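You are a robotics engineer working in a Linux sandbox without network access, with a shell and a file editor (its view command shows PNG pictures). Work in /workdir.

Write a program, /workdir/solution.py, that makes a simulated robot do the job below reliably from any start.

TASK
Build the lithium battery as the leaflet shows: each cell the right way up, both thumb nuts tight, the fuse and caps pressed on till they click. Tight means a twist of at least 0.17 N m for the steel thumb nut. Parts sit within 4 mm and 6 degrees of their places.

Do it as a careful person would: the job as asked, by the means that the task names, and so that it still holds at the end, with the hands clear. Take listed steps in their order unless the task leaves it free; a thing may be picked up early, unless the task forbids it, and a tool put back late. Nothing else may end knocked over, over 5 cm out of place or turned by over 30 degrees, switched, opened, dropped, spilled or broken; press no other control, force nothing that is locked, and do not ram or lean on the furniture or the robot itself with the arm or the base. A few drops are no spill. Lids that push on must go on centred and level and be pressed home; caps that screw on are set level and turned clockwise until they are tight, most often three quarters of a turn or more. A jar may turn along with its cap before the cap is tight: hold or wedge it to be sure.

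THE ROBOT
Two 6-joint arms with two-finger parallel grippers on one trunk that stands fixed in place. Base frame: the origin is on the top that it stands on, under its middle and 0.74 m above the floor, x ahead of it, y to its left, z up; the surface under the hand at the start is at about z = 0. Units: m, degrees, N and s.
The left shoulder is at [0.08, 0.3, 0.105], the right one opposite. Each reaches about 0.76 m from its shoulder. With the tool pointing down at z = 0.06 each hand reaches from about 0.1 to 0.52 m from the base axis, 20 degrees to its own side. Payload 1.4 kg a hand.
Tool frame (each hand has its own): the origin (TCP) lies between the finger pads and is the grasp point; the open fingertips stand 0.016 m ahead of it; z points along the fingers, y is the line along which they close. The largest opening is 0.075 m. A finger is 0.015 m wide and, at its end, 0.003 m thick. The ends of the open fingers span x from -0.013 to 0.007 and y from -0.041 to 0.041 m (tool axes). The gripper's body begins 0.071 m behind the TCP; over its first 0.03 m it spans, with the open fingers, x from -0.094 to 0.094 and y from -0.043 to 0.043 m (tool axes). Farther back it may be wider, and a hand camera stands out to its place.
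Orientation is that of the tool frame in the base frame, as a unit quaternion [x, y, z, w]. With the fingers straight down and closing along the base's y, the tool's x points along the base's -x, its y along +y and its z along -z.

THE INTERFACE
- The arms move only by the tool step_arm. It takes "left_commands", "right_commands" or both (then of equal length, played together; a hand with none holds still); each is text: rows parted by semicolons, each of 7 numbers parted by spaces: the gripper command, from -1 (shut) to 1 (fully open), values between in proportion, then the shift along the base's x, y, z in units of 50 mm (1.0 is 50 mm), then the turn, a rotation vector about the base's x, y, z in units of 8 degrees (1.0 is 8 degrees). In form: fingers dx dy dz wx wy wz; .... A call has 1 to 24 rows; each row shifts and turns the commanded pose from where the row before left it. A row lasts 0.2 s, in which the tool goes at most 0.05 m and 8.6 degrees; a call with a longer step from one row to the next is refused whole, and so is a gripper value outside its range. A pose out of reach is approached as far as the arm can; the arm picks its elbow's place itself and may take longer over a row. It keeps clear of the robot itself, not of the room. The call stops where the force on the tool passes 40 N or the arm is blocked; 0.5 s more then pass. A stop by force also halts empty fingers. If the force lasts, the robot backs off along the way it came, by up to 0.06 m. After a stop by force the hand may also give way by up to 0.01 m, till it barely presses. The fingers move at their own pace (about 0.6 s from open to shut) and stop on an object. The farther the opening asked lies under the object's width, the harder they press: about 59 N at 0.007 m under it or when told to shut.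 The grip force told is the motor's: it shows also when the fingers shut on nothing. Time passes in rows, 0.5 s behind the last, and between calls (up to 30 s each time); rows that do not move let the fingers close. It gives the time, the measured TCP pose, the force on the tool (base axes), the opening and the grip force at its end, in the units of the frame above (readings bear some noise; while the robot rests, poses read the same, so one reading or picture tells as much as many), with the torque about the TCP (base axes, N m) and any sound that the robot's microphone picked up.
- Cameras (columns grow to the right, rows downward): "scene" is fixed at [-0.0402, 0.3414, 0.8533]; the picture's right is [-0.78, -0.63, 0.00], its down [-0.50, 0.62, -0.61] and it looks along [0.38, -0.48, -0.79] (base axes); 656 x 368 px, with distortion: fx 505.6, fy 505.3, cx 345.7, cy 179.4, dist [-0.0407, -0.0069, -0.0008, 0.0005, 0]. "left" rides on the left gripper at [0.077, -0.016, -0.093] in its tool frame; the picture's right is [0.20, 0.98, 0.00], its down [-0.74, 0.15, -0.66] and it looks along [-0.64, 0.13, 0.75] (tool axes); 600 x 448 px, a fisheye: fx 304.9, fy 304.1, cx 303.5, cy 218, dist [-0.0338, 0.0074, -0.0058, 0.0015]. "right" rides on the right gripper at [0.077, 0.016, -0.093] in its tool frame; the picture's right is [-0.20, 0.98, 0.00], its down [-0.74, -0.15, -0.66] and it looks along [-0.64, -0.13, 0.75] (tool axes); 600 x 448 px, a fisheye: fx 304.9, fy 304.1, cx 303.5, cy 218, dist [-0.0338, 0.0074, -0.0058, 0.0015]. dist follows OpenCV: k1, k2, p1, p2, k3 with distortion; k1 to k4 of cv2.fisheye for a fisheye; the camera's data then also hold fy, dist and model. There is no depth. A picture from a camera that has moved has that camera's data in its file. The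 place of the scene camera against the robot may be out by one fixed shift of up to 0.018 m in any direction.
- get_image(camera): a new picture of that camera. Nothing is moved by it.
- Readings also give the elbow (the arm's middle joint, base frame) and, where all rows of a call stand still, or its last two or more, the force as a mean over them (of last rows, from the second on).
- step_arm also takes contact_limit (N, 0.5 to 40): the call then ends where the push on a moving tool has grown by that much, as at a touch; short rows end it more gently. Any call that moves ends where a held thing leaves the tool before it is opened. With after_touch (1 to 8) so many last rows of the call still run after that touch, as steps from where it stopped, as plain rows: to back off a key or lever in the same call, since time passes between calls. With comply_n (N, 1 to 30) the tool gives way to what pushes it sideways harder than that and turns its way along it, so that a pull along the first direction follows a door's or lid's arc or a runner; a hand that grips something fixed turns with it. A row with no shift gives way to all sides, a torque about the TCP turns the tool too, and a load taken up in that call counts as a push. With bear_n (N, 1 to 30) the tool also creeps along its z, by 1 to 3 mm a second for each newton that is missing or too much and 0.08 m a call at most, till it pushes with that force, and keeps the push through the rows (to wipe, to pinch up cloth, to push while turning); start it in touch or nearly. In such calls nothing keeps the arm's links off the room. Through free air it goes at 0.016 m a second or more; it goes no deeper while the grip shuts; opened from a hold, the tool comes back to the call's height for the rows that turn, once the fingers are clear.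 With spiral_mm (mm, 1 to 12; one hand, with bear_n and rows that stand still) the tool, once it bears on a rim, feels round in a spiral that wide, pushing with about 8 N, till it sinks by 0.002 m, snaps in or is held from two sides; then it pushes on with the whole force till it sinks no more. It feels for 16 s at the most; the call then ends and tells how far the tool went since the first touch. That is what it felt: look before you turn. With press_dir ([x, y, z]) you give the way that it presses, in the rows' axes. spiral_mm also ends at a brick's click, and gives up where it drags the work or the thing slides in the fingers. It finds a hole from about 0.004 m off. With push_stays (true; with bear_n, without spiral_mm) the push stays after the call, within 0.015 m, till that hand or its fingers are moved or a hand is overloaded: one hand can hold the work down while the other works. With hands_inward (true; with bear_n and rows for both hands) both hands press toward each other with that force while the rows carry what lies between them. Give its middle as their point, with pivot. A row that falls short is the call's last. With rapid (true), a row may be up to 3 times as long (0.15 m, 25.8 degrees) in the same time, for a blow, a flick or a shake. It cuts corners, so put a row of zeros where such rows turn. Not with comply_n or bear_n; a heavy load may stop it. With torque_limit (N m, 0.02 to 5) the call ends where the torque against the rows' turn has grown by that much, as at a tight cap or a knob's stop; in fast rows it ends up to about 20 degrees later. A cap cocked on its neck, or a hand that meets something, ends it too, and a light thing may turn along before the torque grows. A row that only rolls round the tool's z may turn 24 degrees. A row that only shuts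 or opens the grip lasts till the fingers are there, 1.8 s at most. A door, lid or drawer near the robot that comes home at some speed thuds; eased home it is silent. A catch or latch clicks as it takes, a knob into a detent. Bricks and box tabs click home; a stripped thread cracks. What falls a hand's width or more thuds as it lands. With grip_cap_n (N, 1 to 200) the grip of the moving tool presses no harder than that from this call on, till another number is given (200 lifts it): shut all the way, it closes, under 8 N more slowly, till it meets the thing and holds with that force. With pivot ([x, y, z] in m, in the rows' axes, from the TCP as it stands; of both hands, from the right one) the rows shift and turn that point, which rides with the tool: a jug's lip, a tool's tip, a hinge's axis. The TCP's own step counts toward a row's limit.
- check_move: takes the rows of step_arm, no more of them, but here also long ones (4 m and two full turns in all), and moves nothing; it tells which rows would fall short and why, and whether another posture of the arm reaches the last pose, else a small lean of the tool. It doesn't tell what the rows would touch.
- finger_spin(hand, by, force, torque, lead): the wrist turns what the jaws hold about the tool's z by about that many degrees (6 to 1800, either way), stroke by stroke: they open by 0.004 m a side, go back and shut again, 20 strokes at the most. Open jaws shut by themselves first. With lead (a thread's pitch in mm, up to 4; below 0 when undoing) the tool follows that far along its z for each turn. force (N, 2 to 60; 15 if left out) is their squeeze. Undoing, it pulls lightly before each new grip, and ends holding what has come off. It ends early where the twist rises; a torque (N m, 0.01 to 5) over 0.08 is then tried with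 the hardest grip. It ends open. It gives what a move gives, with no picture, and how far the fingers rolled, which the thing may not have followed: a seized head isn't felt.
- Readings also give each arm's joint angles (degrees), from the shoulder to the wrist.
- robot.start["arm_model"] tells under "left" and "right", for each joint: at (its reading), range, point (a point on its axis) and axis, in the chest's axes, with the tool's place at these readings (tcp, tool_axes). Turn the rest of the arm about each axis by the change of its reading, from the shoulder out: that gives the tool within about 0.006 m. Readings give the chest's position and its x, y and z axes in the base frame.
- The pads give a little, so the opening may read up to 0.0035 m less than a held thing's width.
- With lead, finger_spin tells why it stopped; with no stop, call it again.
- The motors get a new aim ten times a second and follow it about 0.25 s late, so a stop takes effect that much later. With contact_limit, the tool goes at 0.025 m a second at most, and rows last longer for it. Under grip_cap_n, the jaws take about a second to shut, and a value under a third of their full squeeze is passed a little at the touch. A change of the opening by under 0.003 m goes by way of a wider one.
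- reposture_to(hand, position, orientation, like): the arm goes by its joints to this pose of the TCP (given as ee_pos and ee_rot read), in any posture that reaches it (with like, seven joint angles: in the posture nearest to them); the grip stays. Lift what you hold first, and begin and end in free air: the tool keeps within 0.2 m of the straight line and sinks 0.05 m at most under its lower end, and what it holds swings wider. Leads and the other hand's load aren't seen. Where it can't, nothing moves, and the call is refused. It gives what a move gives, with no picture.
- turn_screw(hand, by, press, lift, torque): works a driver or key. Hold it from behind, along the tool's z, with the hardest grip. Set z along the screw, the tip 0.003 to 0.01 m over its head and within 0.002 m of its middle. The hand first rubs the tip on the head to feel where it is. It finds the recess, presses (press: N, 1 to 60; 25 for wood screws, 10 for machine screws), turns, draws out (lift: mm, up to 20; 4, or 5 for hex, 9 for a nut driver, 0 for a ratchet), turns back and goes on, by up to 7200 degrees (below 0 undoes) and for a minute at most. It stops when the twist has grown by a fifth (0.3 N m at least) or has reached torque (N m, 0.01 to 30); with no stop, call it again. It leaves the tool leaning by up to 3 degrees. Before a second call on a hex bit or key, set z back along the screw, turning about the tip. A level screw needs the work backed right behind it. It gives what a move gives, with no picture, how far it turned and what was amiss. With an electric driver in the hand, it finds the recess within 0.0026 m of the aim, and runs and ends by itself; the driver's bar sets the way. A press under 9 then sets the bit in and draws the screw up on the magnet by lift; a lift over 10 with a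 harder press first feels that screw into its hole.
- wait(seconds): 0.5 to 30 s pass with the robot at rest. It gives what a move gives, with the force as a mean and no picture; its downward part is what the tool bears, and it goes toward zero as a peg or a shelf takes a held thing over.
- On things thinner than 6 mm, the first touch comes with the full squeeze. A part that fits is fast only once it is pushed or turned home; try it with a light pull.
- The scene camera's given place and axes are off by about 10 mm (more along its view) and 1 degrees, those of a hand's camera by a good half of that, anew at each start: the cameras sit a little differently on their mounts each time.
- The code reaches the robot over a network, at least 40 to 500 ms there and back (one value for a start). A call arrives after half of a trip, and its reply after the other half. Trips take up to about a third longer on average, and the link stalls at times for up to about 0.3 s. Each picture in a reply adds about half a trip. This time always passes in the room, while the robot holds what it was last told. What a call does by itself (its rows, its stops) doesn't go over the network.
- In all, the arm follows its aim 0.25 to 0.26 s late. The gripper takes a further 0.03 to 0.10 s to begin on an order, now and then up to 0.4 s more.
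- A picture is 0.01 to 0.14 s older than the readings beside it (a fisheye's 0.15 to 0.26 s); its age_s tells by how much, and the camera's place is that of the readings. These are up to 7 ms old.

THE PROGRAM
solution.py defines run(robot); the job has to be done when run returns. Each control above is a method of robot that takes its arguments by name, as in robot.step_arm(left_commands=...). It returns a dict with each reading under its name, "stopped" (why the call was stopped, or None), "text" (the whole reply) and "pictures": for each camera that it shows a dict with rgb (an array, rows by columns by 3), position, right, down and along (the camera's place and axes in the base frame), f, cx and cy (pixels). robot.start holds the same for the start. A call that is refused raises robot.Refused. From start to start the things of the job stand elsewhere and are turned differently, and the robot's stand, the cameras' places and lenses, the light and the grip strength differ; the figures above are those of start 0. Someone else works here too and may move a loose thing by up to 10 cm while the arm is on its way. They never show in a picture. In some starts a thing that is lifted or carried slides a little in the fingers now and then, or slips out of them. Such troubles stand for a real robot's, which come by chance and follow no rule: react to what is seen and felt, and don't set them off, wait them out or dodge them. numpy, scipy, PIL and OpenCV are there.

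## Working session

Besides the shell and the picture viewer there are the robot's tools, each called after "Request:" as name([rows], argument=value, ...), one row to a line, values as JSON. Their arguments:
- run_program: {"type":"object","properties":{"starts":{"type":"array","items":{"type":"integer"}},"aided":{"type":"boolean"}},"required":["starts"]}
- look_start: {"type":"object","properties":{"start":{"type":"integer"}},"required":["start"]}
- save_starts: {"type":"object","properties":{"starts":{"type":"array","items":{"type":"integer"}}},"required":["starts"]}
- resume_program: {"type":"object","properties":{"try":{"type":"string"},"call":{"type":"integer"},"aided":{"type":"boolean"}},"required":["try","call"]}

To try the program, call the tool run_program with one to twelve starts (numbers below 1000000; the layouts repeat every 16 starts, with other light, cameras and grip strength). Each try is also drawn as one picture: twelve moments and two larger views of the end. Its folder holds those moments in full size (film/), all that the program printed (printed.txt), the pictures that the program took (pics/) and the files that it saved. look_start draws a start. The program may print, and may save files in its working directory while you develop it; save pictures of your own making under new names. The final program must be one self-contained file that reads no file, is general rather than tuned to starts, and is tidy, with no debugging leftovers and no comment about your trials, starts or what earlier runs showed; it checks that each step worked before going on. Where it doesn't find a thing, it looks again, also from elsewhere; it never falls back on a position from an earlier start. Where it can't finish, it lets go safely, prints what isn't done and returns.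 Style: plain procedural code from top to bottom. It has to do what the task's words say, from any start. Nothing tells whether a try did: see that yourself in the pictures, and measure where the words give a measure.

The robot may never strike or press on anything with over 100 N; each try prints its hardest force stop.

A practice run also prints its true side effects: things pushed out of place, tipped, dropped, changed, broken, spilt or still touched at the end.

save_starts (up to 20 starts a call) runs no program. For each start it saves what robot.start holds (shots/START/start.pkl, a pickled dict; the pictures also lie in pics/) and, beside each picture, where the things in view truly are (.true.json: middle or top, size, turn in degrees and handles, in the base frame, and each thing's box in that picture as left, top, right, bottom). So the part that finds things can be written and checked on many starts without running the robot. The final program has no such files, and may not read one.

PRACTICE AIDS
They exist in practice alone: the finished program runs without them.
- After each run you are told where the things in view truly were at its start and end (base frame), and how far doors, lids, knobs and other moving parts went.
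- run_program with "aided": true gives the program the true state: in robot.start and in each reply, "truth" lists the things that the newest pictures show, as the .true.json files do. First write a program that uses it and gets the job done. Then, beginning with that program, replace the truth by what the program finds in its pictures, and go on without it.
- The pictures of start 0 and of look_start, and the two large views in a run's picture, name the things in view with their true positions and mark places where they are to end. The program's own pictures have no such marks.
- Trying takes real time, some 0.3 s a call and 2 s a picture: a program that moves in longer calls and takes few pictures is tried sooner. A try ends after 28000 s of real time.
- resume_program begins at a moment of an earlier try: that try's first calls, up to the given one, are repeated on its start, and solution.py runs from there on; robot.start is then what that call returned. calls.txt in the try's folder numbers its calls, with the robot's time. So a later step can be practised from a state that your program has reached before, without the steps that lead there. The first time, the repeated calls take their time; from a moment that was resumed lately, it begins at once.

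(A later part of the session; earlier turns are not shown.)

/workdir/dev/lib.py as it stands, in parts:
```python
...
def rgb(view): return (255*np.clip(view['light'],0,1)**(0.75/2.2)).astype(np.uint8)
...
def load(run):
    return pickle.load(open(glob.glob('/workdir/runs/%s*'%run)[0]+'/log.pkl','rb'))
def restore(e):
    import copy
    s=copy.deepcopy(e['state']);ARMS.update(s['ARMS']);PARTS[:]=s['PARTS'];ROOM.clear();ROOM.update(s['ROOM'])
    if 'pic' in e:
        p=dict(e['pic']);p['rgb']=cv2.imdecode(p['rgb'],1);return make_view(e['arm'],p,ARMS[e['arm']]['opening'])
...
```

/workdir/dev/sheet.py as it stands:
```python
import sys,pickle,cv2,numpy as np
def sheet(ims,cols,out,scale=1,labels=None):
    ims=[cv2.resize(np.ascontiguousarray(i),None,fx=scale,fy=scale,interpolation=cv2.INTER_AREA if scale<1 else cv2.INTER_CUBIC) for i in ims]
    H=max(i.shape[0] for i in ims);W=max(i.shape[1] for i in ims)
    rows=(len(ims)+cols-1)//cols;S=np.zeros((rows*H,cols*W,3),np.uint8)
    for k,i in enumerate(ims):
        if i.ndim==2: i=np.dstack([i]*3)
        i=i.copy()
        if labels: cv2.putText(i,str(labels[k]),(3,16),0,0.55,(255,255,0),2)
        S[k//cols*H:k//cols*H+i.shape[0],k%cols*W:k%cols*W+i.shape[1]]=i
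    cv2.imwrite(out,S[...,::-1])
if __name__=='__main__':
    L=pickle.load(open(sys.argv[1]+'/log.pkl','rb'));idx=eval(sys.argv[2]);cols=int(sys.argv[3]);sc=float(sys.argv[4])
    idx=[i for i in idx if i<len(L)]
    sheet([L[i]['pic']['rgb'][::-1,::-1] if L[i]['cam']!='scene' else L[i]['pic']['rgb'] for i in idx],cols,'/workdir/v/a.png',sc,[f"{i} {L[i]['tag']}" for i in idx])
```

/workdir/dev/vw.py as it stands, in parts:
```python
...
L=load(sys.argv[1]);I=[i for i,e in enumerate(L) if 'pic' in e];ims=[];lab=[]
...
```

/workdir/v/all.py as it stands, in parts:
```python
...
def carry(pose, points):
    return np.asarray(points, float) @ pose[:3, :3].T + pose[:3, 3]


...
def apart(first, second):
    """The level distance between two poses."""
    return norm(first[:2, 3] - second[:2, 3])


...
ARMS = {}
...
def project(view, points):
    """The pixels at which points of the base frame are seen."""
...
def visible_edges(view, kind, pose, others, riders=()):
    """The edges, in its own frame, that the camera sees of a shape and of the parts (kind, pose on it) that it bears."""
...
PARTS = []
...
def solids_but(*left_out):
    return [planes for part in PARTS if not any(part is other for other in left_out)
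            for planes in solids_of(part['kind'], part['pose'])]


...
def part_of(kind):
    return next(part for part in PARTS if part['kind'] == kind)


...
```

Request:
run_program(starts=[65,66,67,68,69,70,71,72,73,75,76,77])

```text
start 65: the program ran to its end; ended at 1092 s after 480 calls; force stops 0; side effects: bat frame is still touched; picture: runs/039_start65/film.png
truly, at the start (base frame, m): 
truly, at the end (base frame, m): black cell holder middle [0.414, -0.25, 0.057], turned -25.0 degrees; lithium cell middle [0.374, -0.207, 0.041], turned -106.0 degrees; lithium cell middle [0.44, -0.237, 0.041], turned 102.0 degrees; lithium cell middle [0.407, -0.223, 0.041], turned 128.0 degrees; lithium cell middle [0.471, -0.253, 0.041], turned -172.0 degrees; lithium cell middle [0.356, -0.247, 0.041], turned -75.0 degrees; lithium cell middle [0.421, -0.278, 0.041], turned -93.0 degrees; lithium cell middle [0.389, -0.263, 0.041], turned -86.0 degrees; lithium cell middle [0.453, -0.293, 0.041], turned 4.0 degrees; orange cell frame middle [0.241, -0.346, 0.192], turned 90.0 degrees; wide copper link middle [0.142, -0.131, 0.009], turned 78.0 degrees; red terminal link middle [0.178, 0.027, 0.019], turned 45.0 degrees; black terminal link middle [0.49, -0.003, 0.019], turned 149.0 degrees; grey battery cover middle [0.461, -0.456, 0.016], turned -87.0 degrees; steel thumb nut middle [0.212, -0.194, 0.009], turned -86.0 degrees; steel thumb nut middle [0.265, -0.169, 0.009], turned -88.0 degrees
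  free_hand None @478
A frame could not be put in.
Not done: frame, links, cover, nuts, fuse, caps
# end call 480 pic 175 t 1466 cpu 230

start 66: the program ran to its end; ended at 1275 s after 638 calls; force stops 0; side effects: bat minus is still touched; picture: runs/039_start66/film.png
truly, at the start (base frame, m): 
truly, at the end (base frame, m): black cell holder middle [0.35, -0.316, 0.057], turned -88.0 degrees; lithium cell middle [0.326, -0.262, 0.041], turned 58.0 degrees; lithium cell middle [0.328, -0.334, 0.041], turned 16.0 degrees; lithium cell middle [0.329, -0.37, 0.041], turned 24.0 degrees; lithium cell middle [0.374, -0.369, 0.041], turned 14.0 degrees; lithium cell middle [0.37, -0.261, 0.041], turned -10.0 degrees; lithium cell middle [0.372, -0.333, 0.041], turned -16.0 degrees; lithium cell middle [0.372, -0.297, 0.041], turned 79.0 degrees; lithium cell middle [0.327, -0.299, 0.041], turned -166.0 degrees; orange cell frame middle [0.349, -0.316, 0.081], turned -88.0 degrees; wide copper link middle [0.35, -0.317, 0.085], turned -88.0 degrees; red terminal link middle [0.347, -0.263, 0.095], turned -88.0 degrees; black terminal link middle [0.35, -0.37, 0.095], turned -88.0 degrees; grey battery cover middle [0.433, -0.56, 0.016], turned -92.0 degrees; steel thumb nut middle [0.178, -0.242, 0.009], turned -77.0 degrees; steel thumb nut middle [0.244, -0.255, 0.009], turned -31.0 degrees
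      off [-0.  -0.7  2.3 -0.8  0.2  0.1] F [ 1.   1.2 -0.2] @637
    height_over 2.7 [-0.  -0.7  2.3 -0.8  0.2  0.1] @637
  enter True @637
seat']):
                         ~~~~~~^^^^^^^^^^^^^^^^^^^^^^^^^^^^^^^
  File "solution.py", line 1895, in put_in
    SEAT[:]=[turned];mark('put '+ARMS[arm]['held']['kind']);return _pi(robot,arm,seat

start 67: the program ran to its end; ended at 530 s after 249 calls; force stops 0; side effects: none; picture: runs/039_start67/film.png
truly, at the start (base frame, m): 
truly, at the end (base frame, m): black cell holder middle [0.375, -0.117, 0.057], turned 86.0 degrees; lithium cell middle [0.169, -0.11, 0.018], turned -145.0 degrees; lithium cell middle [0.355, -0.097, 0.041], turned -2.0 degrees; lithium cell middle [0.395, -0.137, 0.041], turned 0.0 degrees; lithium cell middle [0.356, -0.061, 0.041], turned 49.0 degrees; lithium cell middle [0.379, 0.2, 0.035], turned -95.0 degrees; lithium cell middle [0.397, -0.101, 0.041], turned -50.0 degrees; lithium cell middle [0.208, 0.159, 0.035], turned -111.0 degrees; lithium cell middle [0.401, -0.064, 0.041], turned -107.0 degrees; orange cell frame middle [0.195, -0.366, 0.005], turned -108.0 degrees; wide copper link middle [0.418, -0.302, 0.009], turned 94.0 degrees; red terminal link middle [0.485, 0.037, 0.019], turned -164.0 degrees; black terminal link middle [0.188, -0.156, 0.019], turned 150.0 degrees; grey battery cover middle [0.429, -0.427, 0.016], turned 168.0 degrees; steel thumb nut middle [0.35, 0.031, 0.009], turned -63.0 degrees; steel thumb nut middle [0.236, -0.019, 0.009], turned -95.0 degrees
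A plus cell could not be put in.
  TEXT@249 head pan, tilt: [-14.3, 55.2]
Not done: cells, frame, links, cover, nuts, fuse, caps
# end call 249 pic 87 t 706 cpu 72

start 68: the program ran to its end; ended at 2263 s after 982 calls; force stops 0; side effects: none; picture: runs/039_start68/film.png
truly, at the start (base frame, m): black cell holder middle [0.36, -0.051, 0.057], turned -103.0 degrees; lithium cell middle [0.244, 0.105, 0.035], turned -90.0 degrees; lithium cell middle [0.341, 0.147, 0.035], turned -92.0 degrees; lithium cell middle [0.224, 0.175, 0.035], turned -92.0 degrees; lithium cell middle [0.396, 0.167, 0.035], turned -106.0 degrees; lithium cell middle [0.344, 0.237, 0.035], turned -69.0 degrees; lithium cell middle [0.408, 0.11, 0.035], turned -93.0 degrees; lithium cell middle [0.287, 0.211, 0.035], turned -73.0 degrees; lithium cell middle [0.312, 0.094, 0.035], turned -86.0 degrees; orange cell frame middle [0.234, -0.278, 0.005], turned 23.0 degrees; wide copper link middle [0.482, 0.141, 0.009], turned -2.0 degrees; red terminal link middle [0.521, 0.219, 0.019], turned -121.0 degrees; black terminal link middle [0.489, -0.166, 0.019], turned 91.0 degrees; grey battery cover middle [0.462, -0.307, 0.016], turned -102.0 degrees; steel thumb nut middle [0.19, -0.048, 0.009], turned -63.0 degrees; steel thumb nut middle [0.256, 0.045, 0.009], turned -75.0 degrees
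truly, at the end (base frame, m): black cell holder middle [0.36, -0.051, 0.057], turned -104.0 degrees; lithium cell middle [0.333, -0.064, 0.041], turned -73.0 degrees; lithium cell middle [0.351, 0.007, 0.041], turned 74.0 degrees; lithium cell middle [0.368, -0.109, 0.041], turned -125.0 degrees; lithium cell middle [0.325, -0.098, 0.041], turned -160.0 degrees; lithium cell middle [0.342, -0.028, 0.041], turned 171.0 degrees; orange cell frame middle [0.36, -0.05, 0.08], turned -104.0 degrees; black terminal link middle [0.347, -0.104, 0.095], turned -104.0 degrees; grey battery cover middle [0.36, -0.051, 0.1], turned -104.0 degrees; steel thumb nut middle [0.339, -0.134, 0.108], turned 147.0 degrees; steel thumb nut middle [0.38, 0.033, 0.108], turned -101.0 degrees; yellow block fuse middle [0.341, -0.046, 0.113], turned -104.0 degrees; red terminal cap middle [0.361, 0.004, 0.111], turned -86.0 degrees; black terminal cap middle [0.336, -0.101, 0.11], turned -80.0 degrees; black lead middle [0.403, 0.453, 0.011]
  push_home True @976
  leave True @980
The battery is built.
# end call 982 pic 303 t 2779 cpu 237

start 69: the program ran to its end; ended at 2309 s after 888 calls; force stops 0; side effects: none; picture: runs/039_start69/film.png
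truly, at the start (base frame, m): black cell holder middle [0.343, -0.243, 0.057], turned 92.0 degrees; lithium cell middle [0.225, -0.058, 0.035], turned -112.0 degrees; lithium cell middle [0.327, -0.106, 0.035], turned -76.0 degrees; lithium cell middle [0.186, 0.003, 0.035], turned -74.0 degrees; lithium cell middle [0.368, 0.029, 0.035], turned -50.0 degrees; lithium cell middle [0.421, 0.091, 0.035], turned 91.0 degrees; lithium cell middle [0.413, -0.038, 0.035], turned -86.0 degrees; lithium cell middle [0.199, 0.085, 0.035], turned -71.0 degrees; lithium cell middle [0.288, -0.026, 0.035], turned -80.0 degrees; orange cell frame middle [0.195, -0.482, 0.005], turned -13.0 degrees; wide copper link middle [0.487, -0.001, 0.009], turned -147.0 degrees; red terminal link middle [0.46, -0.163, 0.019], turned -129.0 degrees; black terminal link middle [0.491, -0.306, 0.019], turned 138.0 degrees; grey battery cover middle [0.444, -0.472, 0.016], turned -101.0 degrees; steel thumb nut middle [0.186, -0.135, 0.009], turned -102.0 degrees; steel thumb nut middle [0.23, -0.169, 0.009], turned -81.0 degrees
truly, at the end (base frame, m): black cell holder middle [0.341, -0.245, 0.057], turned 91.0 degrees; lithium cell middle [0.318, -0.227, 0.041], turned 159.0 degrees; lithium cell middle [0.364, -0.298, 0.041], turned -31.0 degrees; lithium cell middle [0.317, -0.191, 0.041], turned 166.0 degrees; lithium cell middle [0.361, -0.19, 0.041], turned -80.0 degrees; lithium cell middle [0.319, -0.299, 0.041], turned 151.0 degrees; lithium cell middle [0.362, -0.226, 0.041], turned 79.0 degrees; lithium cell middle [0.319, -0.264, 0.041], turned -160.0 degrees; lithium cell middle [0.363, -0.262, 0.041], turned -154.0 degrees; orange cell frame middle [0.34, -0.244, 0.08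], turned 91.0 degrees; wide copper link middle [0.339, -0.245, 0.084], turned 92.0 degrees; red terminal link middle [0.342, -0.298, 0.095], turned 93.0 degrees; black terminal link middle [0.338, -0.19, 0.095], turned 91.0 degrees; grey battery cover middle [0.34, -0.245, 0.1], turned 91.0 degrees; steel thumb nut middle [0.339, -0.159, 0.108], turned -87.0 degrees; steel thumb nut middle [0.343, -0.331, 0.108], turned -173.0 degrees
A fuse could not be put in.
  TEXT@888 head pan, tilt: [-18.8, 58.5]
Not done: fuse, caps
# end call 888 pic 285 t 2668 cpu 174

start 70: the program ran to its end; ended at 2301 s after 1067 calls; force stops 0; side effects: none; picture: runs/039_start70/film.png
truly, at the start (base frame, m): 
truly, at the end (base frame, m): black cell holder middle [0.391, -0.134, 0.057], turned -85.0 degrees; lithium cell middle [0.363, -0.082, 0.041], turned 77.0 degrees; lithium cell middle [0.373, -0.189, 0.041], turned -70.0 degrees; lithium cell middle [0.37, -0.154, 0.041], turned 37.0 degrees; lithium cell middle [0.407, -0.078, 0.041], turned -112.0 degrees; lithium cell middle [0.367, -0.118, 0.041], turned -135.0 degrees; lithium cell middle [0.411, -0.114, 0.041], turned 26.0 degrees; orange cell frame middle [0.391, -0.135, 0.08], turned -85.0 degrees; wide copper link middle [0.39, -0.135, 0.085], turned -86.0 degrees; red terminal link middle [0.386, -0.081, 0.095], turned -86.0 degrees; grey battery cover middle [0.39, -0.134, 0.1], turned -85.0 degrees; steel thumb nut middle [0.383, -0.048, 0.108], turned -71.0 degrees; steel thumb nut middle [0.399, -0.22, 0.108], turned 109.0 degrees; yellow block fuse middle [0.371, -0.135, 0.113], turned -86.0 degrees; red terminal cap middle [0.374, -0.082, 0.111], turned 65.0 degrees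; black terminal cap middle [0.382, -0.189, 0.111], turned -14.0 degrees
  push_home True @1062
  leave True @1066
The battery is built.
# end call 1067 pic 349 t 2941 cpu 222

start 71: the program ran to its end; ended at 392 s after 184 calls; force stops 0; side effects: none; picture: runs/039_start71/film.png
truly, at the start (base frame, m): 
truly, at the end (base frame, m): black cell holder middle [0.355, -0.238, 0.057], turned -78.0 degrees; lithium cell middle [0.259, -0.042, 0.035], turned -99.0 degrees; lithium cell middle [0.319, 0.088, 0.016], turned -155.0 degrees; lithium cell middle [0.205, -0.016, 0.035], turned -69.0 degrees; lithium cell middle [0.388, -0.286, 0.041], turned 105.0 degrees; lithium cell middle [0.365, -0.181, 0.041], turned -138.0 degrees; lithium cell middle [0.38, -0.25, 0.041], turned 75.0 degrees; lithium cell middle [0.354, 0.108, 0.035], turned -89.0 degrees; lithium cell middle [0.41, 0.011, 0.016], turned -25.0 degrees; orange cell frame middle [0.171, -0.474, 0.005], turned 161.0 degrees; wide copper link middle [0.16, -0.188, 0.009], turned -176.0 degrees; red terminal link middle [0.528, 0.072, 0.019], turned 99.0 degrees; black terminal link middle [0.486, -0.287, 0.019], turned -97.0 degrees; grey battery cover middle [0.415, -0.465, 0.016], turned -91.0 degrees; steel thumb nut middle [0.229, -0.109, 0.009], turned -83.0 degrees; steel thumb nut middle [0.285, -0.091, 0.009], turned -79.0 degrees
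  search False @183
A minus cell could not be put in.
Not done: cells, frame, links, cover, nuts, fuse, caps
# end call 184 pic 68 t 516 cpu 45

start 72: the program ran to its end; ended at 828 s after 358 calls; force stops 0; side effects: none; picture: runs/039_start72/film.png
truly, at the start (base frame, m): 
truly, at the end (base frame, m): black cell holder middle [0.344, -0.23, 0.057], turned -94.0 degrees; lithium cell middle [0.321, -0.247, 0.041], turned -21.0 degrees; lithium cell middle [0.369, -0.177, 0.041], turned 39.0 degrees; lithium cell middle [0.318, -0.282, 0.041], turned -57.0 degrees; lithium cell middle [0.367, -0.214, 0.041], turned -80.0 degrees; lithium cell middle [0.325, -0.174, 0.041], turned -69.0 degrees; lithium cell middle [0.364, -0.249, 0.041], turned 84.0 degrees; lithium cell middle [0.323, -0.211, 0.041], turned 176.0 degrees; lithium cell middle [0.362, -0.285, 0.041], turned -90.0 degrees; orange cell frame middle [0.344, -0.229, 0.081], turned 87.0 degrees; wide copper link middle [0.344, -0.228, 0.085], turned -93.0 degrees; red terminal link middle [0.145, -0.213, 0.019], turned 16.0 degrees; black terminal link middle [0.464, -0.199, 0.019], turned 151.0 degrees; grey battery cover middle [0.451, -0.466, 0.016], turned -101.0 degrees; steel thumb nut middle [0.214, -0.139, 0.009], turned -120.0 degrees; steel thumb nut middle [0.207, -0.232, 0.009], turned -114.0 degrees
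  search True @357
A red link could not be put in.
Not done: links, cover, nuts, fuse, caps
# end call 358 pic 130 t 1257 cpu 195

start 73: the program ran to its end; ended at 872 s after 484 calls; force stops 0; side effects: bat frame is still touched; picture: runs/039_start73/film.png
truly, at the start (base frame, m): 
truly, at the end (base frame, m): black cell holder middle [0.368, -0.333, 0.057], turned -97.0 degrees; lithium cell middle [0.344, -0.349, 0.041], turned 143.0 degrees; lithium cell middle [0.352, -0.278, 0.041], turned 178.0 degrees; lithium cell middle [0.339, -0.384, 0.041], turned 8.0 degrees; lithium cell middle [0.384, -0.389, 0.041], turned 92.0 degrees; lithium cell middle [0.396, -0.282, 0.041], turned 171.0 degrees; lithium cell middle [0.387, -0.354, 0.041], turned 166.0 degrees; lithium cell middle [0.348, -0.313, 0.041], turned 150.0 degrees; lithium cell middle [0.392, -0.318, 0.041], turned 150.0 degrees; orange cell frame middle [0.355, -0.334, 0.126], turned -90.0 degrees; wide copper link middle [0.494, -0.264, 0.009], turned 6.0 degrees; red terminal link middle [0.187, -0.165, 0.019], turned 131.0 degrees; black terminal link middle [0.375, -0.498, 0.019], turned -15.0 degrees; grey battery cover middle [0.471, -0.554, 0.016], turned -84.0 degrees; steel thumb nut middle [0.28, -0.206, 0.009], turned -97.0 degrees; steel thumb nut middle [0.266, -0.264, 0.009], turned -93.0 degrees
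      off [ -2.1  11.5  48.1 -21.6   0.2   7.1] F [-1.7 -0.7 -1. ] @480
      off [ -2.   11.2  46.5 -21.2   0.3   7. ] F [-1.3  0.1 -0.5] @482
      off [ -2.1  11.2  46.2 -21.2   0.3   6.9] F [-1.9  0.2 -1.2] @484
ut_in
    SEAT[:]=[turned];mark('put '+ARMS[arm]['held']['kind']);return _pi(robot,arm,seat,turned)
                                                                   ~~~^^^^^^^^^^^^^^^^^^^^^^^
  File

start 75: the program ran to its end; ended at 2008 s after 875 calls; force stops 0; side effects: none; picture: runs/039_start75/film.png
truly, at the start (base frame, m): black cell holder middle [0.361, -0.229, 0.057], turned -82.0 degrees; lithium cell middle [0.261, -0.049, 0.035], turned -71.0 degrees; lithium cell middle [0.343, 0.014, 0.035], turned -79.0 degrees; lithium cell middle [0.217, 0.018, 0.035], turned -60.0 degrees; lithium cell middle [0.495, 0.032, 0.035], turned -102.0 degrees; lithium cell middle [0.406, 0.078, 0.035], turned -160.0 degrees; lithium cell middle [0.404, -0.005, 0.035], turned -103.0 degrees; lithium cell middle [0.237, 0.096, 0.035], turned -115.0 degrees; lithium cell middle [0.376, -0.062, 0.035], turned -74.0 degrees; orange cell frame middle [0.209, -0.473, 0.005], turned -133.0 degrees; wide copper link middle [0.481, -0.177, 0.009], turned -83.0 degrees; red terminal link middle [0.494, -0.05, 0.019], turned 127.0 degrees; black terminal link middle [0.489, -0.312, 0.019], turned -80.0 degrees; grey battery cover middle [0.446, -0.465, 0.016], turned -98.0 degrees; steel thumb nut middle [0.192, -0.122, 0.009], turned -111.0 degrees; steel thumb nut middle [0.262, -0.103, 0.009], turned -86.0 degrees
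truly, at the end (base frame, m): black cell holder middle [0.36, -0.23, 0.057], turned -82.0 degrees; lithium cell middle [0.342, -0.251, 0.041], turned -153.0 degrees; lithium cell middle [0.384, -0.246, 0.041], turned -100.0 degrees; lithium cell middle [0.389, -0.28, 0.041], turned -51.0 degrees; lithium cell middle [0.346, -0.286, 0.041], turned 148.0 degrees; lithium cell middle [0.331, -0.18, 0.041], turned -122.0 degrees; lithium cell middle [0.375, -0.174, 0.041], turned 24.0 degrees; lithium cell middle [0.337, -0.216, 0.041], turned -17.0 degrees; lithium cell middle [0.38, -0.21, 0.041], turned 84.0 degrees; orange cell frame middle [0.36, -0.231, 0.08], turned -83.0 degrees; wide copper link middle [0.36, -0.23, 0.085], turned -82.0 degrees; red terminal link middle [0.353, -0.178, 0.095], turned -83.0 degrees; black terminal link middle [0.368, -0.284, 0.095], turned -82.0 degrees; grey battery cover middle [0.36, -0.231, 0.1], turned -83.0 degrees; steel thumb nut middle [0.372, -0.315, 0.108], turned 106.0 degrees; steel thumb nut middle [0.349, -0.145, 0.108], turned -32.0 degrees
  push_home True @870
  leave True @874
The battery is built.
# end call 875 pic 266 t 2482 cpu 241

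start 76: the program ran to its end; ended at 1640 s after 798 calls; force stops 0; side effects: none; picture: runs/039_start76/film.png
truly, at the start (base frame, m): 
truly, at the end (base frame, m): black cell holder middle [0.378, -0.226, 0.057], turned -93.0 degrees; lithium cell middle [0.355, -0.243, 0.041], turned -128.0 degrees; lithium cell middle [0.358, -0.171, 0.041], turned -35.0 degrees; lithium cell middle [0.353, -0.278, 0.041], turned 27.0 degrees; lithium cell middle [0.401, -0.209, 0.041], turned -32.0 degrees; lithium cell middle [0.398, -0.244, 0.041], turned -36.0 degrees; lithium cell middle [0.402, -0.173, 0.041], turned -59.0 degrees; lithium cell middle [0.356, -0.207, 0.041], turned -8.0 degrees; lithium cell middle [0.397, -0.28, 0.041], turned -21.0 degrees; orange cell frame middle [0.377, -0.227, 0.08], turned 87.0 degrees; wide copper link middle [0.376, -0.226, 0.084], turned -93.0 degrees; red terminal link middle [0.381, -0.172, 0.095], turned -93.0 degrees; black terminal link middle [0.373, -0.28, 0.095], turned -93.0 degrees; grey battery cover middle [0.378, -0.225, 0.1], turned -93.0 degrees; steel thumb nut middle [0.382, -0.14, 0.108], turned 150.0 degrees; steel thumb nut middle [0.374, -0.311, 0.108], turned -79.0 degrees
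  push_home True @793
  leave True @797
The battery is built.
# end call 798 pic 249 t 2166 cpu 147

start 77: the program ran to its end; ended at 884 s after 428 calls; force stops 0; side effects: none; picture: runs/039_start77/film.png
truly, at the start (base frame, m): 
truly, at the end (base frame, m): black cell holder middle [0.35, -0.117, 0.057], turned -88.0 degrees; lithium cell middle [0.328, -0.135, 0.041], turned -142.0 degrees; lithium cell middle [0.372, -0.135, 0.041], turned -77.0 degrees; lithium cell middle [0.374, -0.17, 0.041], turned 37.0 degrees; lithium cell middle [0.328, -0.1, 0.041], turned -177.0 degrees; lithium cell middle [0.326, -0.064, 0.041], turned 99.0 degrees; lithium cell middle [0.37, -0.062, 0.041], turned -132.0 degrees; lithium cell middle [0.329, -0.172, 0.041], turned -97.0 degrees; lithium cell middle [0.371, -0.098, 0.041], turned -140.0 degrees; orange cell frame middle [0.349, -0.118, 0.081], turned -88.0 degrees; wide copper link middle [0.348, -0.118, 0.085], turned -89.0 degrees; red terminal link middle [0.347, -0.064, 0.095], turned -89.0 degrees; black terminal link middle [0.35, -0.172, 0.095], turned -88.0 degrees; grey battery cover middle [0.505, -0.411, 0.016], turned 4.0 degrees; steel thumb nut middle [0.21, -0.034, 0.009], turned -96.0 degrees; steel thumb nut middle [0.379, 0.021, 0.009], turned -91.0 degrees
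# begin cover call 427 pic 166 t 1272 cpu 149
A cover could not be put in.
Not done: cover, nuts, fuse, caps
# end call 428 pic 166 t 1285 cpu 154
```

```bash
cd /workdir && cat > dev/lg.sh <<'EOF'
#!/bin/bash
# lg.sh run [last n lines] [v]: compact log
f=$(ls -d /workdir/runs/$1*|head -1)/out.txt
if [ -z "$3" ]; then grep -v "next_aim\|approach True\|reach_for True\|enter True\|push_home True\|leave True\|swing_to\|^      off\|head pan\|# put" $f; else grep -v "head pan\|next_aim  @\|swing_to -" $f; fi | cut -c1-${W:-125} | tail -${2:-1000}
EOF
chmod +x dev/lg.sh; for s in 67 71; do echo == $s; dev/lg.sh 039_start$s 28; done; grep -c "head pan" runs/039*/out.txt; grep -h "TEXT" runs/039*/out.txt | grep -v "head pan" | sed 's/TEXT@[0-9]*//' | sort | uniq -c
```

```text
== 67
  pick True plus cell right c1.15 tilt10 w30.6 [-1.1  0.3 -1.7 -0.  -0.5 -0. ] @77
    height_over 9.1 [-0.  -0.4  8.9 -0.6 -0.4 -0.1] @86
    height_over 1.3 [-0.7 -0.4  1.2  0.1 -0.2  0.1] @88
# begin minus cell call 92 pic 33 t 292 cpu 32
  pick True minus cell left c0.89 tilt10 w31.0 [-0.7  0.1  0.1 -0.  -0.  -0.1] @106
    height_over 5.8 [-0.5 -0.8  5.5 -0.9 -0.7  0.2] @117
    height_over 0.0 [-0.8 -0.9 -0.  -0.2  0.   0.2] @119
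# begin minus cell call 123 pic 43 t 358 cpu 40
  pick True minus cell right c1.13 tilt-0 w31.1 [ 1.2  0.1  2.5 -0.  -1.3 -0. ] @138
    height_over 18.7 [ 0.9 -2.4 18.6  0.1 -0.3 -0. ] @150
    height_over 14.2 [-0.  -0.7 14.  -0.4 -0.9 -0. ] @156
    height_over -0.1 [-0.2  0.1 -0.2 -0.1 -0.5  0.5] @158
# begin plus cell call 162 pic 56 t 473 cpu 47
  pick True plus cell right c1.31 tilt-0 w31.1 [-1.   0.2 -1.4 -0.  -0.1 -0. ] @177
    height_over 8.1 [-0.3  0.1  7.8  1.   0.3 -0.3] @187
    height_over 1.8 [-0.2 -1.2  1.8 -0.2 -0.2 -0.8] @189
# begin plus cell call 193 pic 66 t 559 cpu 57
  STOP@204 stopped in row 12 (right hand): the held thing left the tool; the commanded pose is now the measured one
  pick False plus cell right c1.10 tilt-0 w0.0  @204
  free_hand None @205
  search True @205
  reach_for False @207
  pick False plus cell right c1.14 tilt-8 w45.5  @207
  free_hand None @208
  search False @248
A plus cell could not be put in.
Not done: cells, frame, links, cover, nuts, fuse, caps
# end call 249 pic 87 t 706 cpu 72
== 71
  survey True [('holder', 365, -232), ('frame', 186, -470), ('cover', 430, -457), ('plus cell', 421, 13), ('plus cell', 408, 
# begin minus cell call 29 pic 13 t 151 cpu 26
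  pick True minus cell right c0.96 tilt10 w30.6 [-0.6  0.1 -2.3 -0.  -0.4  0. ] @46
    height_over 8.8 [ 0.7  0.8  8.6  0.7 -0.6 -0. ] @58
    height_over -0.5 [ 0.7  0.6 -0.6  0.1 -0.2  0.2] @60
# begin plus cell call 64 pic 23 t 252 cpu 29
  pick True plus cell right c0.95 tilt10 w30.9 [ 0.1  0.2 -0.8  0.   0.2  0.1] @78
    height_over 10.7 [ 0.4 -1.  10.5 -0.4 -0.6  0.1] @87
    height_over -0.2 [ 0.6 -0.5 -0.3 -0.   0.1 -0.1] @89
# begin plus cell call 93 pic 33 t 301 cpu 31
  pick True plus cell right c1.05 tilt-0 w31.1 [ 0.4 -0.1 -0.9  0.1 -0.1  0. ] @103
    height_over 11.4 [ 0.3  0.5 11.2  0.8  0.1 -0.1] @117
    height_over -0.1 [ 0.4  0.1 -0.2  0.3  0.1 -0.1] @119
# begin minus cell call 123 pic 45 t 374 cpu 36
  pick True minus cell right c1.09 tilt-0 w31.0 [-0.6  0.1 -1.1 -0.  -0.7 -0. ] @133
  STOP@134 stopped in row 10 (right hand): the held thing left the tool; the commanded pose is now the measured one
  TEXT@134 heard: thud
  approach False @134
  free_hand None @138
  search False @183
A minus cell could not be put in.
Not done: cells, frame, links, cover, nuts, fuse, caps
# end call 184 pic 68 t 516 cpu 45
runs/039_start65/out.txt:0
runs/039_start66/out.txt:0
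runs/039_start67/out.txt:162
runs/039_start68/out.txt:0
runs/039_start69/out.txt:603
runs/039_start70/out.txt:0
runs/039_start71/out.txt:0
runs/039_start72/out.txt:0
runs/039_start73/out.txt:0
runs/039_start75/out.txt:0
runs/039_start76/out.txt:0
runs/039_start77/out.txt:0
     12    heard: snap
      1    heard: thud
      1    the right forearm leant on something, up to 13 N
      1    the right forearm leant on something, up to 14 N
      1    the right forearm leant on something, up to 20 N
```

```bash
cd /workdir && for f in runs/039*/out.txt; do echo "== $f"; awk '/^# (begin|fasten)/{k=$2" "$3" "$4} /STOP|SLID|leant|thud|False/{if(k!~/fasten/)print k": "substr($0,1,110)}' $f | head -${N:-14}; done
```

```text
== runs/039_start65/out.txt
begin minus cell:     watch False holds True @222
begin minus cell:   enter False @222
begin minus cell:     watch False holds True @233
begin minus cell:   enter False @233
begin minus cell:     watch False holds True @266
begin minus cell:   enter False @266
begin minus cell:     watch False holds True @272
begin minus cell:   approach False @272
begin minus cell:   STOP@328 stopped in row 11 (right hand): the held thing left the tool; the commanded pose is now the measure
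begin minus cell:   pick False minus cell right c1.35 tilt-16 w0.0  @328
begin frame call:     watch False holds True @468
begin frame call:   enter False @468
begin frame call:     watch False holds True @474
begin frame call:   approach False @474
== runs/039_start66/out.txt
begin plus cell:     SLID [-0.  -0.  -0.6  0.   0.  -0. ] z41 @228
begin red link:   STOP@385 stopped in row 9 (right hand): the held thing left the tool; the commanded pose is now the measured
begin red link:   pick False red link right c0.92 tilt-8 w0.0  @385
begin black link:     SLID [ 0.3 -0.   1.3 -0.2 -0.3 -0.2] z95 @433
begin black link:   enter False @512
begin black link:   enter False @598
begin black link:     SLID [ 0.9  0.1  0.8  0.  -1.9  0.2] z97 @628
== runs/039_start67/out.txt
begin plus cell:   STOP@204 stopped in row 12 (right hand): the held thing left the tool; the commanded pose is now the measure
begin plus cell:   pick False plus cell right c1.10 tilt-0 w0.0  @204
begin plus cell:   reach_for False @207
begin plus cell:   pick False plus cell right c1.14 tilt-8 w45.5  @207
begin plus cell:   search False @248
== runs/039_start68/out.txt
begin minus cell:     SLID [-1.2 -0.1 -0.4 -0.   1.  -0. ] z153 @196
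begin frame call:     SLID [ 0.2  0.   0.4 -0.1 -0.1  0.4] z77 @303
begin frame call:     watch False holds True @303
begin frame call:   push_home False @303
begin frame call:     watch False holds True @322
begin frame call:   push_home False @322
begin frame call:   STOP@347 stopped in row 10 (right hand): the held thing left the tool; the commanded pose is now the measure
begin frame call:   pick False frame right c1.84 tilt20 w0.0  @347
begin black link:     SLID [ 0.6  0.1 -0.8  0.1 -1.  -0.2] z157 @462
begin cover call:   glance False @498
begin cover call:     watch False holds True @498
begin cover call:   approach False @498
begin cover call:   glance False @504
begin cover call:     watch False holds True @504
== runs/039_start69/out.txt
begin frame call:   reach_for False @292
begin frame call:   pick False frame right c1.51 tilt-8 w24.6  @292
begin wide link:   enter False @404
begin wide link:   enter False @488
begin wide link:     SLID [11.2 -0.1  0.   0.1 -0.6  0.2] z31 @493
begin black link:   push_home False @594
begin black link:     SLID [-1.9  1.1  3.   2.2  3.9 -0. ] z151 @598
== runs/039_start70/out.txt
begin black link:   push_home False @462
begin black link:   push_home False @481
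begin nut call:     SLID [ 1.4  0.   0.5  0.  -3.9  0. ] z109 @596
begin fuse call:     SLID [-0.   5.7  1.  10.9  0.  -0. ] z106 @844
begin fuse call:   enter False @935
begin fuse call:     SLID [-0.  -2.8  0.1 -4.9  0.   0. ] z119 @945
== runs/039_start71/out.txt
begin minus cell:   STOP@134 stopped in row 10 (right hand): the held thing left the tool; the commanded pose is now the measure
begin minus cell:   TEXT@134 heard: thud
begin minus cell:   approach False @134
begin minus cell:   search False @183
== runs/039_start72/out.txt
begin frame call:   STOP@286 stopped in row 8 (right hand): the arm was blocked; the commanded pose is now the measured one
begin frame call:   TEXT@286 the right forearm leant on something, up to 14 N
begin frame call:   reach_for False @286
begin frame call:   pick False frame right c1.90 tilt10 w28.9  @286
begin frame call:   STOP@288 stopped in row 4 (right hand): the arm was blocked; the commanded pose is now the measured one
begin frame call:   TEXT@288 the right forearm leant on something, up to 13 N
begin frame call:   reach_for False @288
begin frame call:   pick False frame right c1.90 tilt10 w28.9  @288
begin frame call:   STOP@300 stopped in row 8 (right hand): the arm was blocked; the commanded pose is now the measured one
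begin frame call:   TEXT@300 the right forearm leant on something, up to 20 N
begin frame call:   approach False @300
begin frame call:     SLID [-1.   0.3 -2.7 -0.1  0.6  1.1] z76 @313
begin wide link:     SLID [-0.  -0.4  0.7 -0.1  0.  -0.1] z149 @332
begin red link:   reach_for False @351
== runs/039_start73/out.txt
begin frame call:     SLID [-0.3 -0.9  2.7 -8.4  0.9  0.2] z126 @330
begin frame call:     SLID [ 0.1  0.  -0.4 -0.1 -0.3 -0. ] z124 @392
begin frame call:   enter False @400
== runs/039_start75/out.txt
begin minus cell:   reach_for False @219
begin minus cell:   pick False minus cell right c1.46 tilt-32 w44.8  @219
begin minus cell:   reach_for False @225
begin minus cell:   pick False minus cell left c1.15 tilt10 w45.1  @225
== runs/039_start76/out.txt
begin minus cell:     SLID [ 1.3  0.1  5.5  0.2 -0.7 -0.2] z26 @193
begin frame call:     SLID [-0.1  0.4 -4.3  0.4  0.5  0.1] z148 @289
begin cover call:     SLID [-0.5  0.3 -7.6  0.1  0.8 -0.1] z97 @415
begin fuse call:   set_down False @693
== runs/039_start77/out.txt
begin plus cell:     SLID [-0.4  0.  -1.7  0.   0.2  0. ] z151 @162
begin minus cell:     SLID [-0.9 -0.  -2.8  0.   0.8  0. ] z36 @194
begin wide link:   reach_for False @336
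begin wide link:   pick False wide link right c0.92 tilt-8 w29.7  @336
```

```bash
cd /workdir && export OMP_NUM_THREADS=1 && RAW=1 CROP=0,600,0,448 python3 dev/vw.py 039_start71 "[47,48,49,50,51,52]" 3 0.27; cp v/a.png v/b.png;  RAW=1 CROP=0,600,0,448 python3 dev/vw.py 039_start67 "[66,67,68,69,70,71]" 3 0.27; python3 -c "
import cv2,numpy as np
cv2.imwrite('v/a.png',np.vstack([cv2.imread('v/b.png'),cv2.imread('v/a.png')]))"
```

```text
(no output)
```

View /workdir/v/a.png

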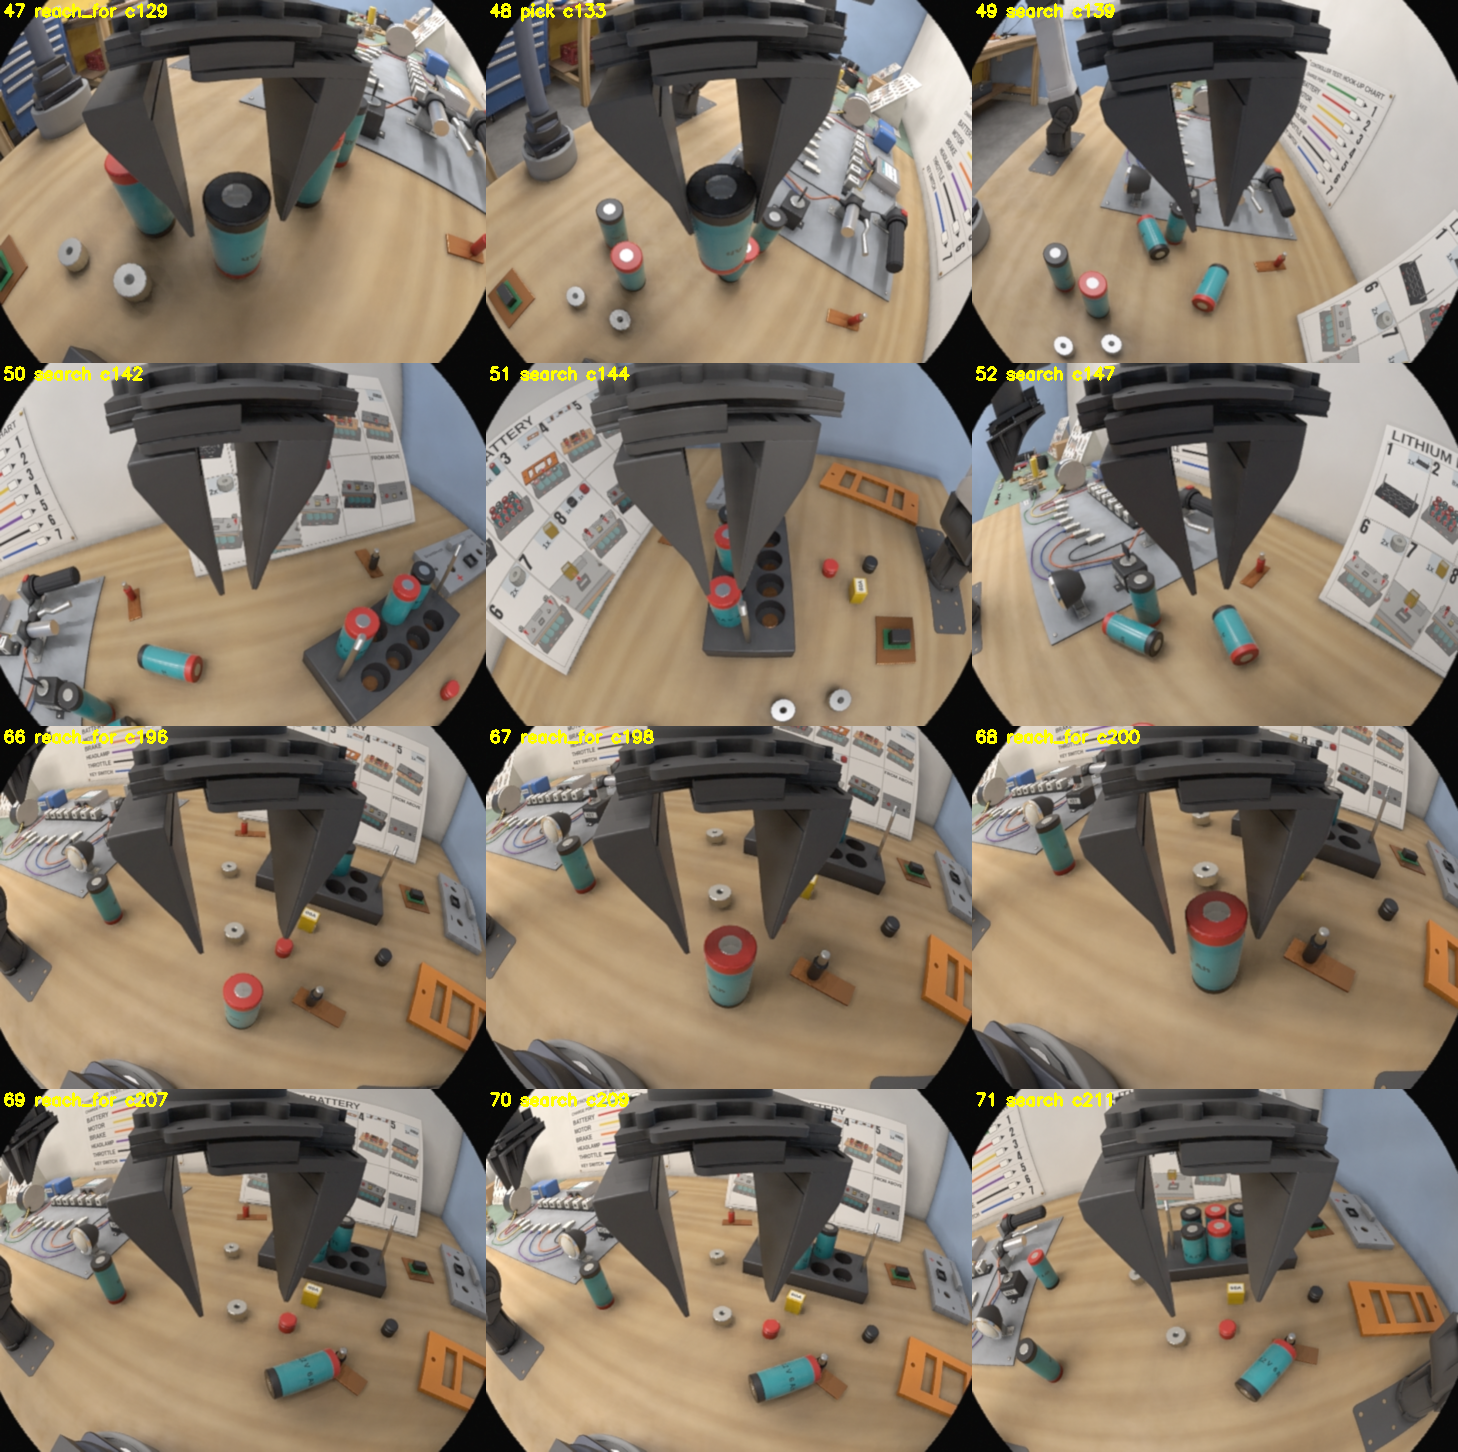

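```bash
cd /workdir && echo 66; awk '/begin black link/{p=1} p' runs/039_start66/out.txt | grep -v "next_aim  @" | cut -c1-100 | head -32; echo 69;  awk '/begin wide link/{p=1} p' runs/039_start69/out.txt | grep -v "next_aim  @\|head pan" | cut -c1-100 | head -22; echo 73;  awk '/begin frame/{p=1} p' runs/039_start73/out.txt | grep -v "next_aim  @\|head pan" | cut -c1-100 | head -24; echo 65;  awk '/begin frame/{p=1} p' runs/039_start65/out.txt | grep -v "next_aim  @\|head pan" | cut -c1-100 | head -24
```

```text
66
# begin black link call 418 pic 160 t 1203 cpu 106
  reach_for True @426
  pick True black link right c1.04 tilt-8 w12.6 [ 0.   0.1 -0.6  0.  -0.  -0.5] @429
# put black link call 429 pic 164 t 1220 cpu 108
      off [-1.9  0.6 83.6  4.  -1.6  0.6] F [ 0.8 -0.8  0.3] @431
    SLID [ 0.3 -0.   1.3 -0.2 -0.3 -0.2] z95 @433
      off [ 2.5 -1.5 19.6  0.4 -0.5 -0.9] F [-0.3  0.3  1.1] @433
  approach True @433
      off [-0.3 -0.6 12.2 -0.5  0.4 -0.2] F [-1.   0.3 -1.2] @436
      off [ 0.6  3.8  9.7  0.8 -0.2 -0.1] F [-0.8 -0.1  2.8] @438
    height_over 10.1 [ 0.6  3.8  9.7  0.8 -0.2 -0.1] @438
    next_aim [-1.5  1. ] @438
      off [-0.5  1.4 10.6  0.   0.  -0.3] F [-0.3 -0.3 -0.6] @440
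      off [-2.1  2.  12.  -0.2 -0.   0.2] F [-1.3  0.8 -0.5] @442
      off [-2.2  2.  12.  -0.1  0.2  0.2] F [0.7 0.2 0. ] @444
      off [-2.   2.4 12.3  0.3 -0.  -0. ] F [-0.7  0.9 -0.3] @446
      off [-1.5  1.4 10.5  0.4 -0.  -0.5] F [-0.3  0.7  4.5] @448
    height_over 10.7 [-1.5  1.4 10.5  0.4 -0.  -0.5] @448
    next_aim [ 1.5 -1. ] @448
      off [-1.1 -0.6 10.5 -0.   0.2 -0.1] F [ 0.  -0.2 -1.6] @450
      off [ 1.4 -1.2 11.8 -0.2 -0.   0.1] F [-0.5  0.1 -1.4] @452
      off [ 2.9 -0.6 10.3 -0.  -0.2  0.1] F [ 0.5 -0.2  3.9] @454
    height_over 10.4 [ 2.9 -0.6 10.3 -0.  -0.2  0.1] @454
    next_aim [-1. -2.] @454
      off [ 0.6 -2.6 10.8 -0.4  0.1 -0.1] F [-0.4 -0.5 -0.9] @456
      off [-0.5 -1.3 11.8 -0.1 -0.1 -0.2] F [ 0.  -0.3 -1.3] @458
      off [-2.  -0.4 10.6  0.7  0.1  0. ] F [ 0.4 -0.9  4.1] @460
    height_over 11.0 [-2.  -0.4 10.6  0.7  0.1  0. ] @460
    next_aim [1. 2.] @460
      off [-0.1  3.4 13.3  0.5 -0.  -0. ] F [ 0.5  0.8 -0.8] @462
      off [ 1.2  1.6 12.2 -0.2 -0.1  0.1] F [ 0.5  0.2 -1.5] @464
      off [ 1.7  4.2  9.8  0.5  0.  -0.1] F [-1.2  0.2  2.6] @466
69
# begin wide link call 318 pic 118 t 1130 cpu 127
  reach_for True @328
  pick True wide link right c1.04 tilt-16 w15.3 [ 1.3 -0.   1.3 -0.   0.4 -0.1] @331
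# put wide link call 331 pic 122 t 1154 cpu 128
      off [-4.7  1.  69.2  4.5  2.   0.8] F [0.9 0.9 0.3] @334
      off [ 0.2  0.9 19.9  0.5  0.3 -0.4] F [-0.4 -0.1  0.5] @336
  approach True @336
      off [ 0.8  1.6 11.2  0.3 -0.1 -0.5] F [-0.2 -0.8 -1.2] @339
      off [-0.6  1.  11.1  0.2  0.1 -0.1] F [ 0.   0.2 -0.6] @341
      off [-0.5 -1.3 11.1 -0.3  0.1  0.2] F [ 0.6 -0.6 -0.8] @343
      off [ 0.2 -1.8 12.4  0.  -0.1  0.2] F [-0.3 -0.3 -2. ] @345
      off [-0.3  1.2  9.   0.2 -0.3  0.2] F [-0.3  0.   2.2] @347
    height_over 9.3 [-0.3  1.2  9.   0.2 -0.3  0.2] @347
    next_aim [-1.5  1. ] @347
      off [-2.1  0.7 11.2 -0.   0.1 -0. ] F [-0.1  0.9 -1. ] @349
      off [-1.6  2.9  9.   0.3 -0.2 -0.2] F [0.3 0.4 2.9] @351
    height_over 9.3 [-1.6  2.9  9.   0.3 -0.2 -0.2] @351
    next_aim [ 1.5 -1. ] @351
      off [-0.3  1.3 10.3  0.1 -0.2 -0. ] F [ 1.   0.5 -1.2] @353
      off [ 1.2 -1.  13.1  0.3  0.1 -0.1] F [1.  1.2 0. ] @355
      off [ 2.  -1.1  9.2  0.2  0.1  0. ] F [1.2 0.1 3.8] @357
    height_over 9.3 [ 2.  -1.1  9.2  0.2  0.1  0. ] @357
73
# begin frame call 264 pic 98 t 822 cpu 70
  reach_for True @272
  pick True frame right c1.54 tilt-8 w11.6 [  4.6   0.3   6.1   0.6 -25.5   0.4] @275
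# put frame call 275 pic 102 t 847 cpu 72
      off [  1.7 -10.3  90.1 -27.6  -2.7   0.1] F [-1.   0.3 -2.3] @277
      off [  0.6 -10.9  44.6 -17.8  -2.3   0.4] F [-0.6  1.1  0.5] @279
  approach True @279
      off [ -0.2  -7.7  40.8 -14.   -1.8   0.1] F [-1.4 -0.4 -1.5] @282
      off [ -0.1  -6.6  39.5 -13.3  -1.6  -0.1] F [-1.   0.4 -0.5] @284
      off [ -0.2  -6.6  39.5 -13.4  -1.7  -0.1] F [ 0.9 -0.6  0.3] @286
      off [ -0.3  -6.2  38.8 -13.2  -1.5  -0.1] F [-2.2  0.6 -1.2] @288
      off [ -0.5  -6.3  38.4 -13.1  -1.6  -0.1] F [ 0.1  0.3 -1.2] @291
    height_over 50.6 [ -0.5  -6.3  38.4 -13.1  -1.6  -0.1] @291
    next_aim [-1.  1.] @292
      off [ -4.1  -1.9  43.4 -13.9  -1.2  -0.4] F [-1.2  0.3 -1.6] @294
      off [ -4.1  -1.9  43.4 -14.   -1.2  -0.3] F [-0.9  0.2 -1.1] @296
      off [ -4.3  -1.3  42.  -13.4  -1.   -0.3] F [-1.9 -0.4 -1.5] @298
      off [ -4.5  -1.3  41.9 -13.5  -1.   -0.1] F [-0.6 -0.6 -0.4] @300
      off [ -4.5  -1.1  39.7 -13.   -1.   -0.2] F [-1.9 -0.2 -1.4] @303
    height_over 50.8 [ -4.5  -1.1  39.7 -13.   -1.   -0.2] @303
    next_aim [ 2.  -1.5] @304
      off [ -6.8   2.4  45.4 -14.1  -0.6  -0.3] F [-1.7 -1.  -2.4] @306
      off [ -6.5   1.5  44.2 -13.9  -0.6  -0.2] F [-1.4  0.  -1.6] @308
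      off [ -6.3   1.5  44.4 -13.9  -0.5  -0.2] F [-1.1 -0.1 -1.5] @310
65
# begin frame call 447 pic 165 t 1378 cpu 208
  reach_for True @455
  pick True frame right c1.49 tilt20 w11.3 [ 0.6  0.4 -0.2 -0.2  0.5 -0.1] @458
# put frame call 458 pic 169 t 1396 cpu 210
      off [-0.1 -4.4 75.5  0.1 -0.1  0.2] F [-1.1  0.4 -2.3] @461
      off [ 0.3 -2.9 47.4  0.   0.2 -0.5] F [ 1.4 -0.3 -0.1] @463
  approach True @463
      off [-1.2 -0.1 40.8  0.2  0.5  0.1] F [-0.7 -1.  -1.6] @466
    watch False holds True @468
  enter False @468
      off [-1.7  0.2 75.4 -1.  -0.3  0.4] F [ 1.3 -0.3 -0.9] @472
    watch False holds True @474
  approach False @474
  free_hand None @478
A frame could not be put in.
Not done: frame, links, cover, nuts, fuse, caps
# end call 480 pic 175 t 1466 cpu 230
```

```bash
cd /workdir && export OMP_NUM_THREADS=1 && cat > dev/multi.py <<'EOF'
# multi.py cols scale run:calls ... : like vw.py for several runs, by call number
import sys,subprocess,cv2,numpy as np,pickle,glob,os
exec(open('/workdir/dev/lib.py').read())
ims=[];lab=[]
for a in sys.argv[3:]:
  run,cs=a.split(':');L=load(run if '_' in run else os.environ['R']+'_start'+run);I=[i for i,e in enumerate(L) if 'pic' in e]
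  for c in cs.split(','):
    k=min(range(len(I)),key=lambda k:abs(L[I[k]]['state']['calls']-int(c)))
    e=L[I[k]];v=restore(e);ns=L[min(I[k]+1,len(L)-1)]['state'];nx=ns['PARTS']
    if len(nx)==len(PARTS): 
        for p,q in zip(PARTS,nx):
            if p is not ARMS[e['arm']]['held']: p['pose']=q['pose'] if apart(p['pose'],q['pose'])<15 else p['pose']
            elif 'in hand' in q: p['pose']=v['tool']@q['in hand']
    s=3;im=cv2.resize(rgb(v),None,fx=s,fy=s,interpolation=cv2.INTER_CUBIC)
    if not os.environ.get('RAW'):
      for p in PARTS:
        if apart(p['pose'],v['tool'])<150 and (p['seat'] is None or 'cell' not in p['kind'] or part_of('frame')['seat'] is None):
            E=visible_edges(v,p['kind'],p['pose'],solids_but(p))
            for u in (project(v,carry(p['pose'],E[:,:3]))+0.5)*s-0.5: cv2.circle(im,tuple((u*16).round().astype(int)),20,(0,255,0) if p is not ARMS[e['arm']]['held'] else (255,0,255),-1,cv2.LINE_AA,4)
    x0,x1,y0,y1=eval(os.environ.get('CROP','130,470,20,330'))
    ims.append(im[y0*s:y1*s,x0*s:x1*s][::-1,::-1]);lab.append('%s %s c%d'%(run[-3:],e['tag'],e['state']['calls']))
sheet(ims,int(sys.argv[1]),'/workdir/v/a.png',float(sys.argv[2]),lab)
EOF
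R=039 CROP=160,440,50,300 python3 dev/multi.py 4 0.47 66:429,436,438,448 69:331,345,347,357
```

```text
(no output)
```

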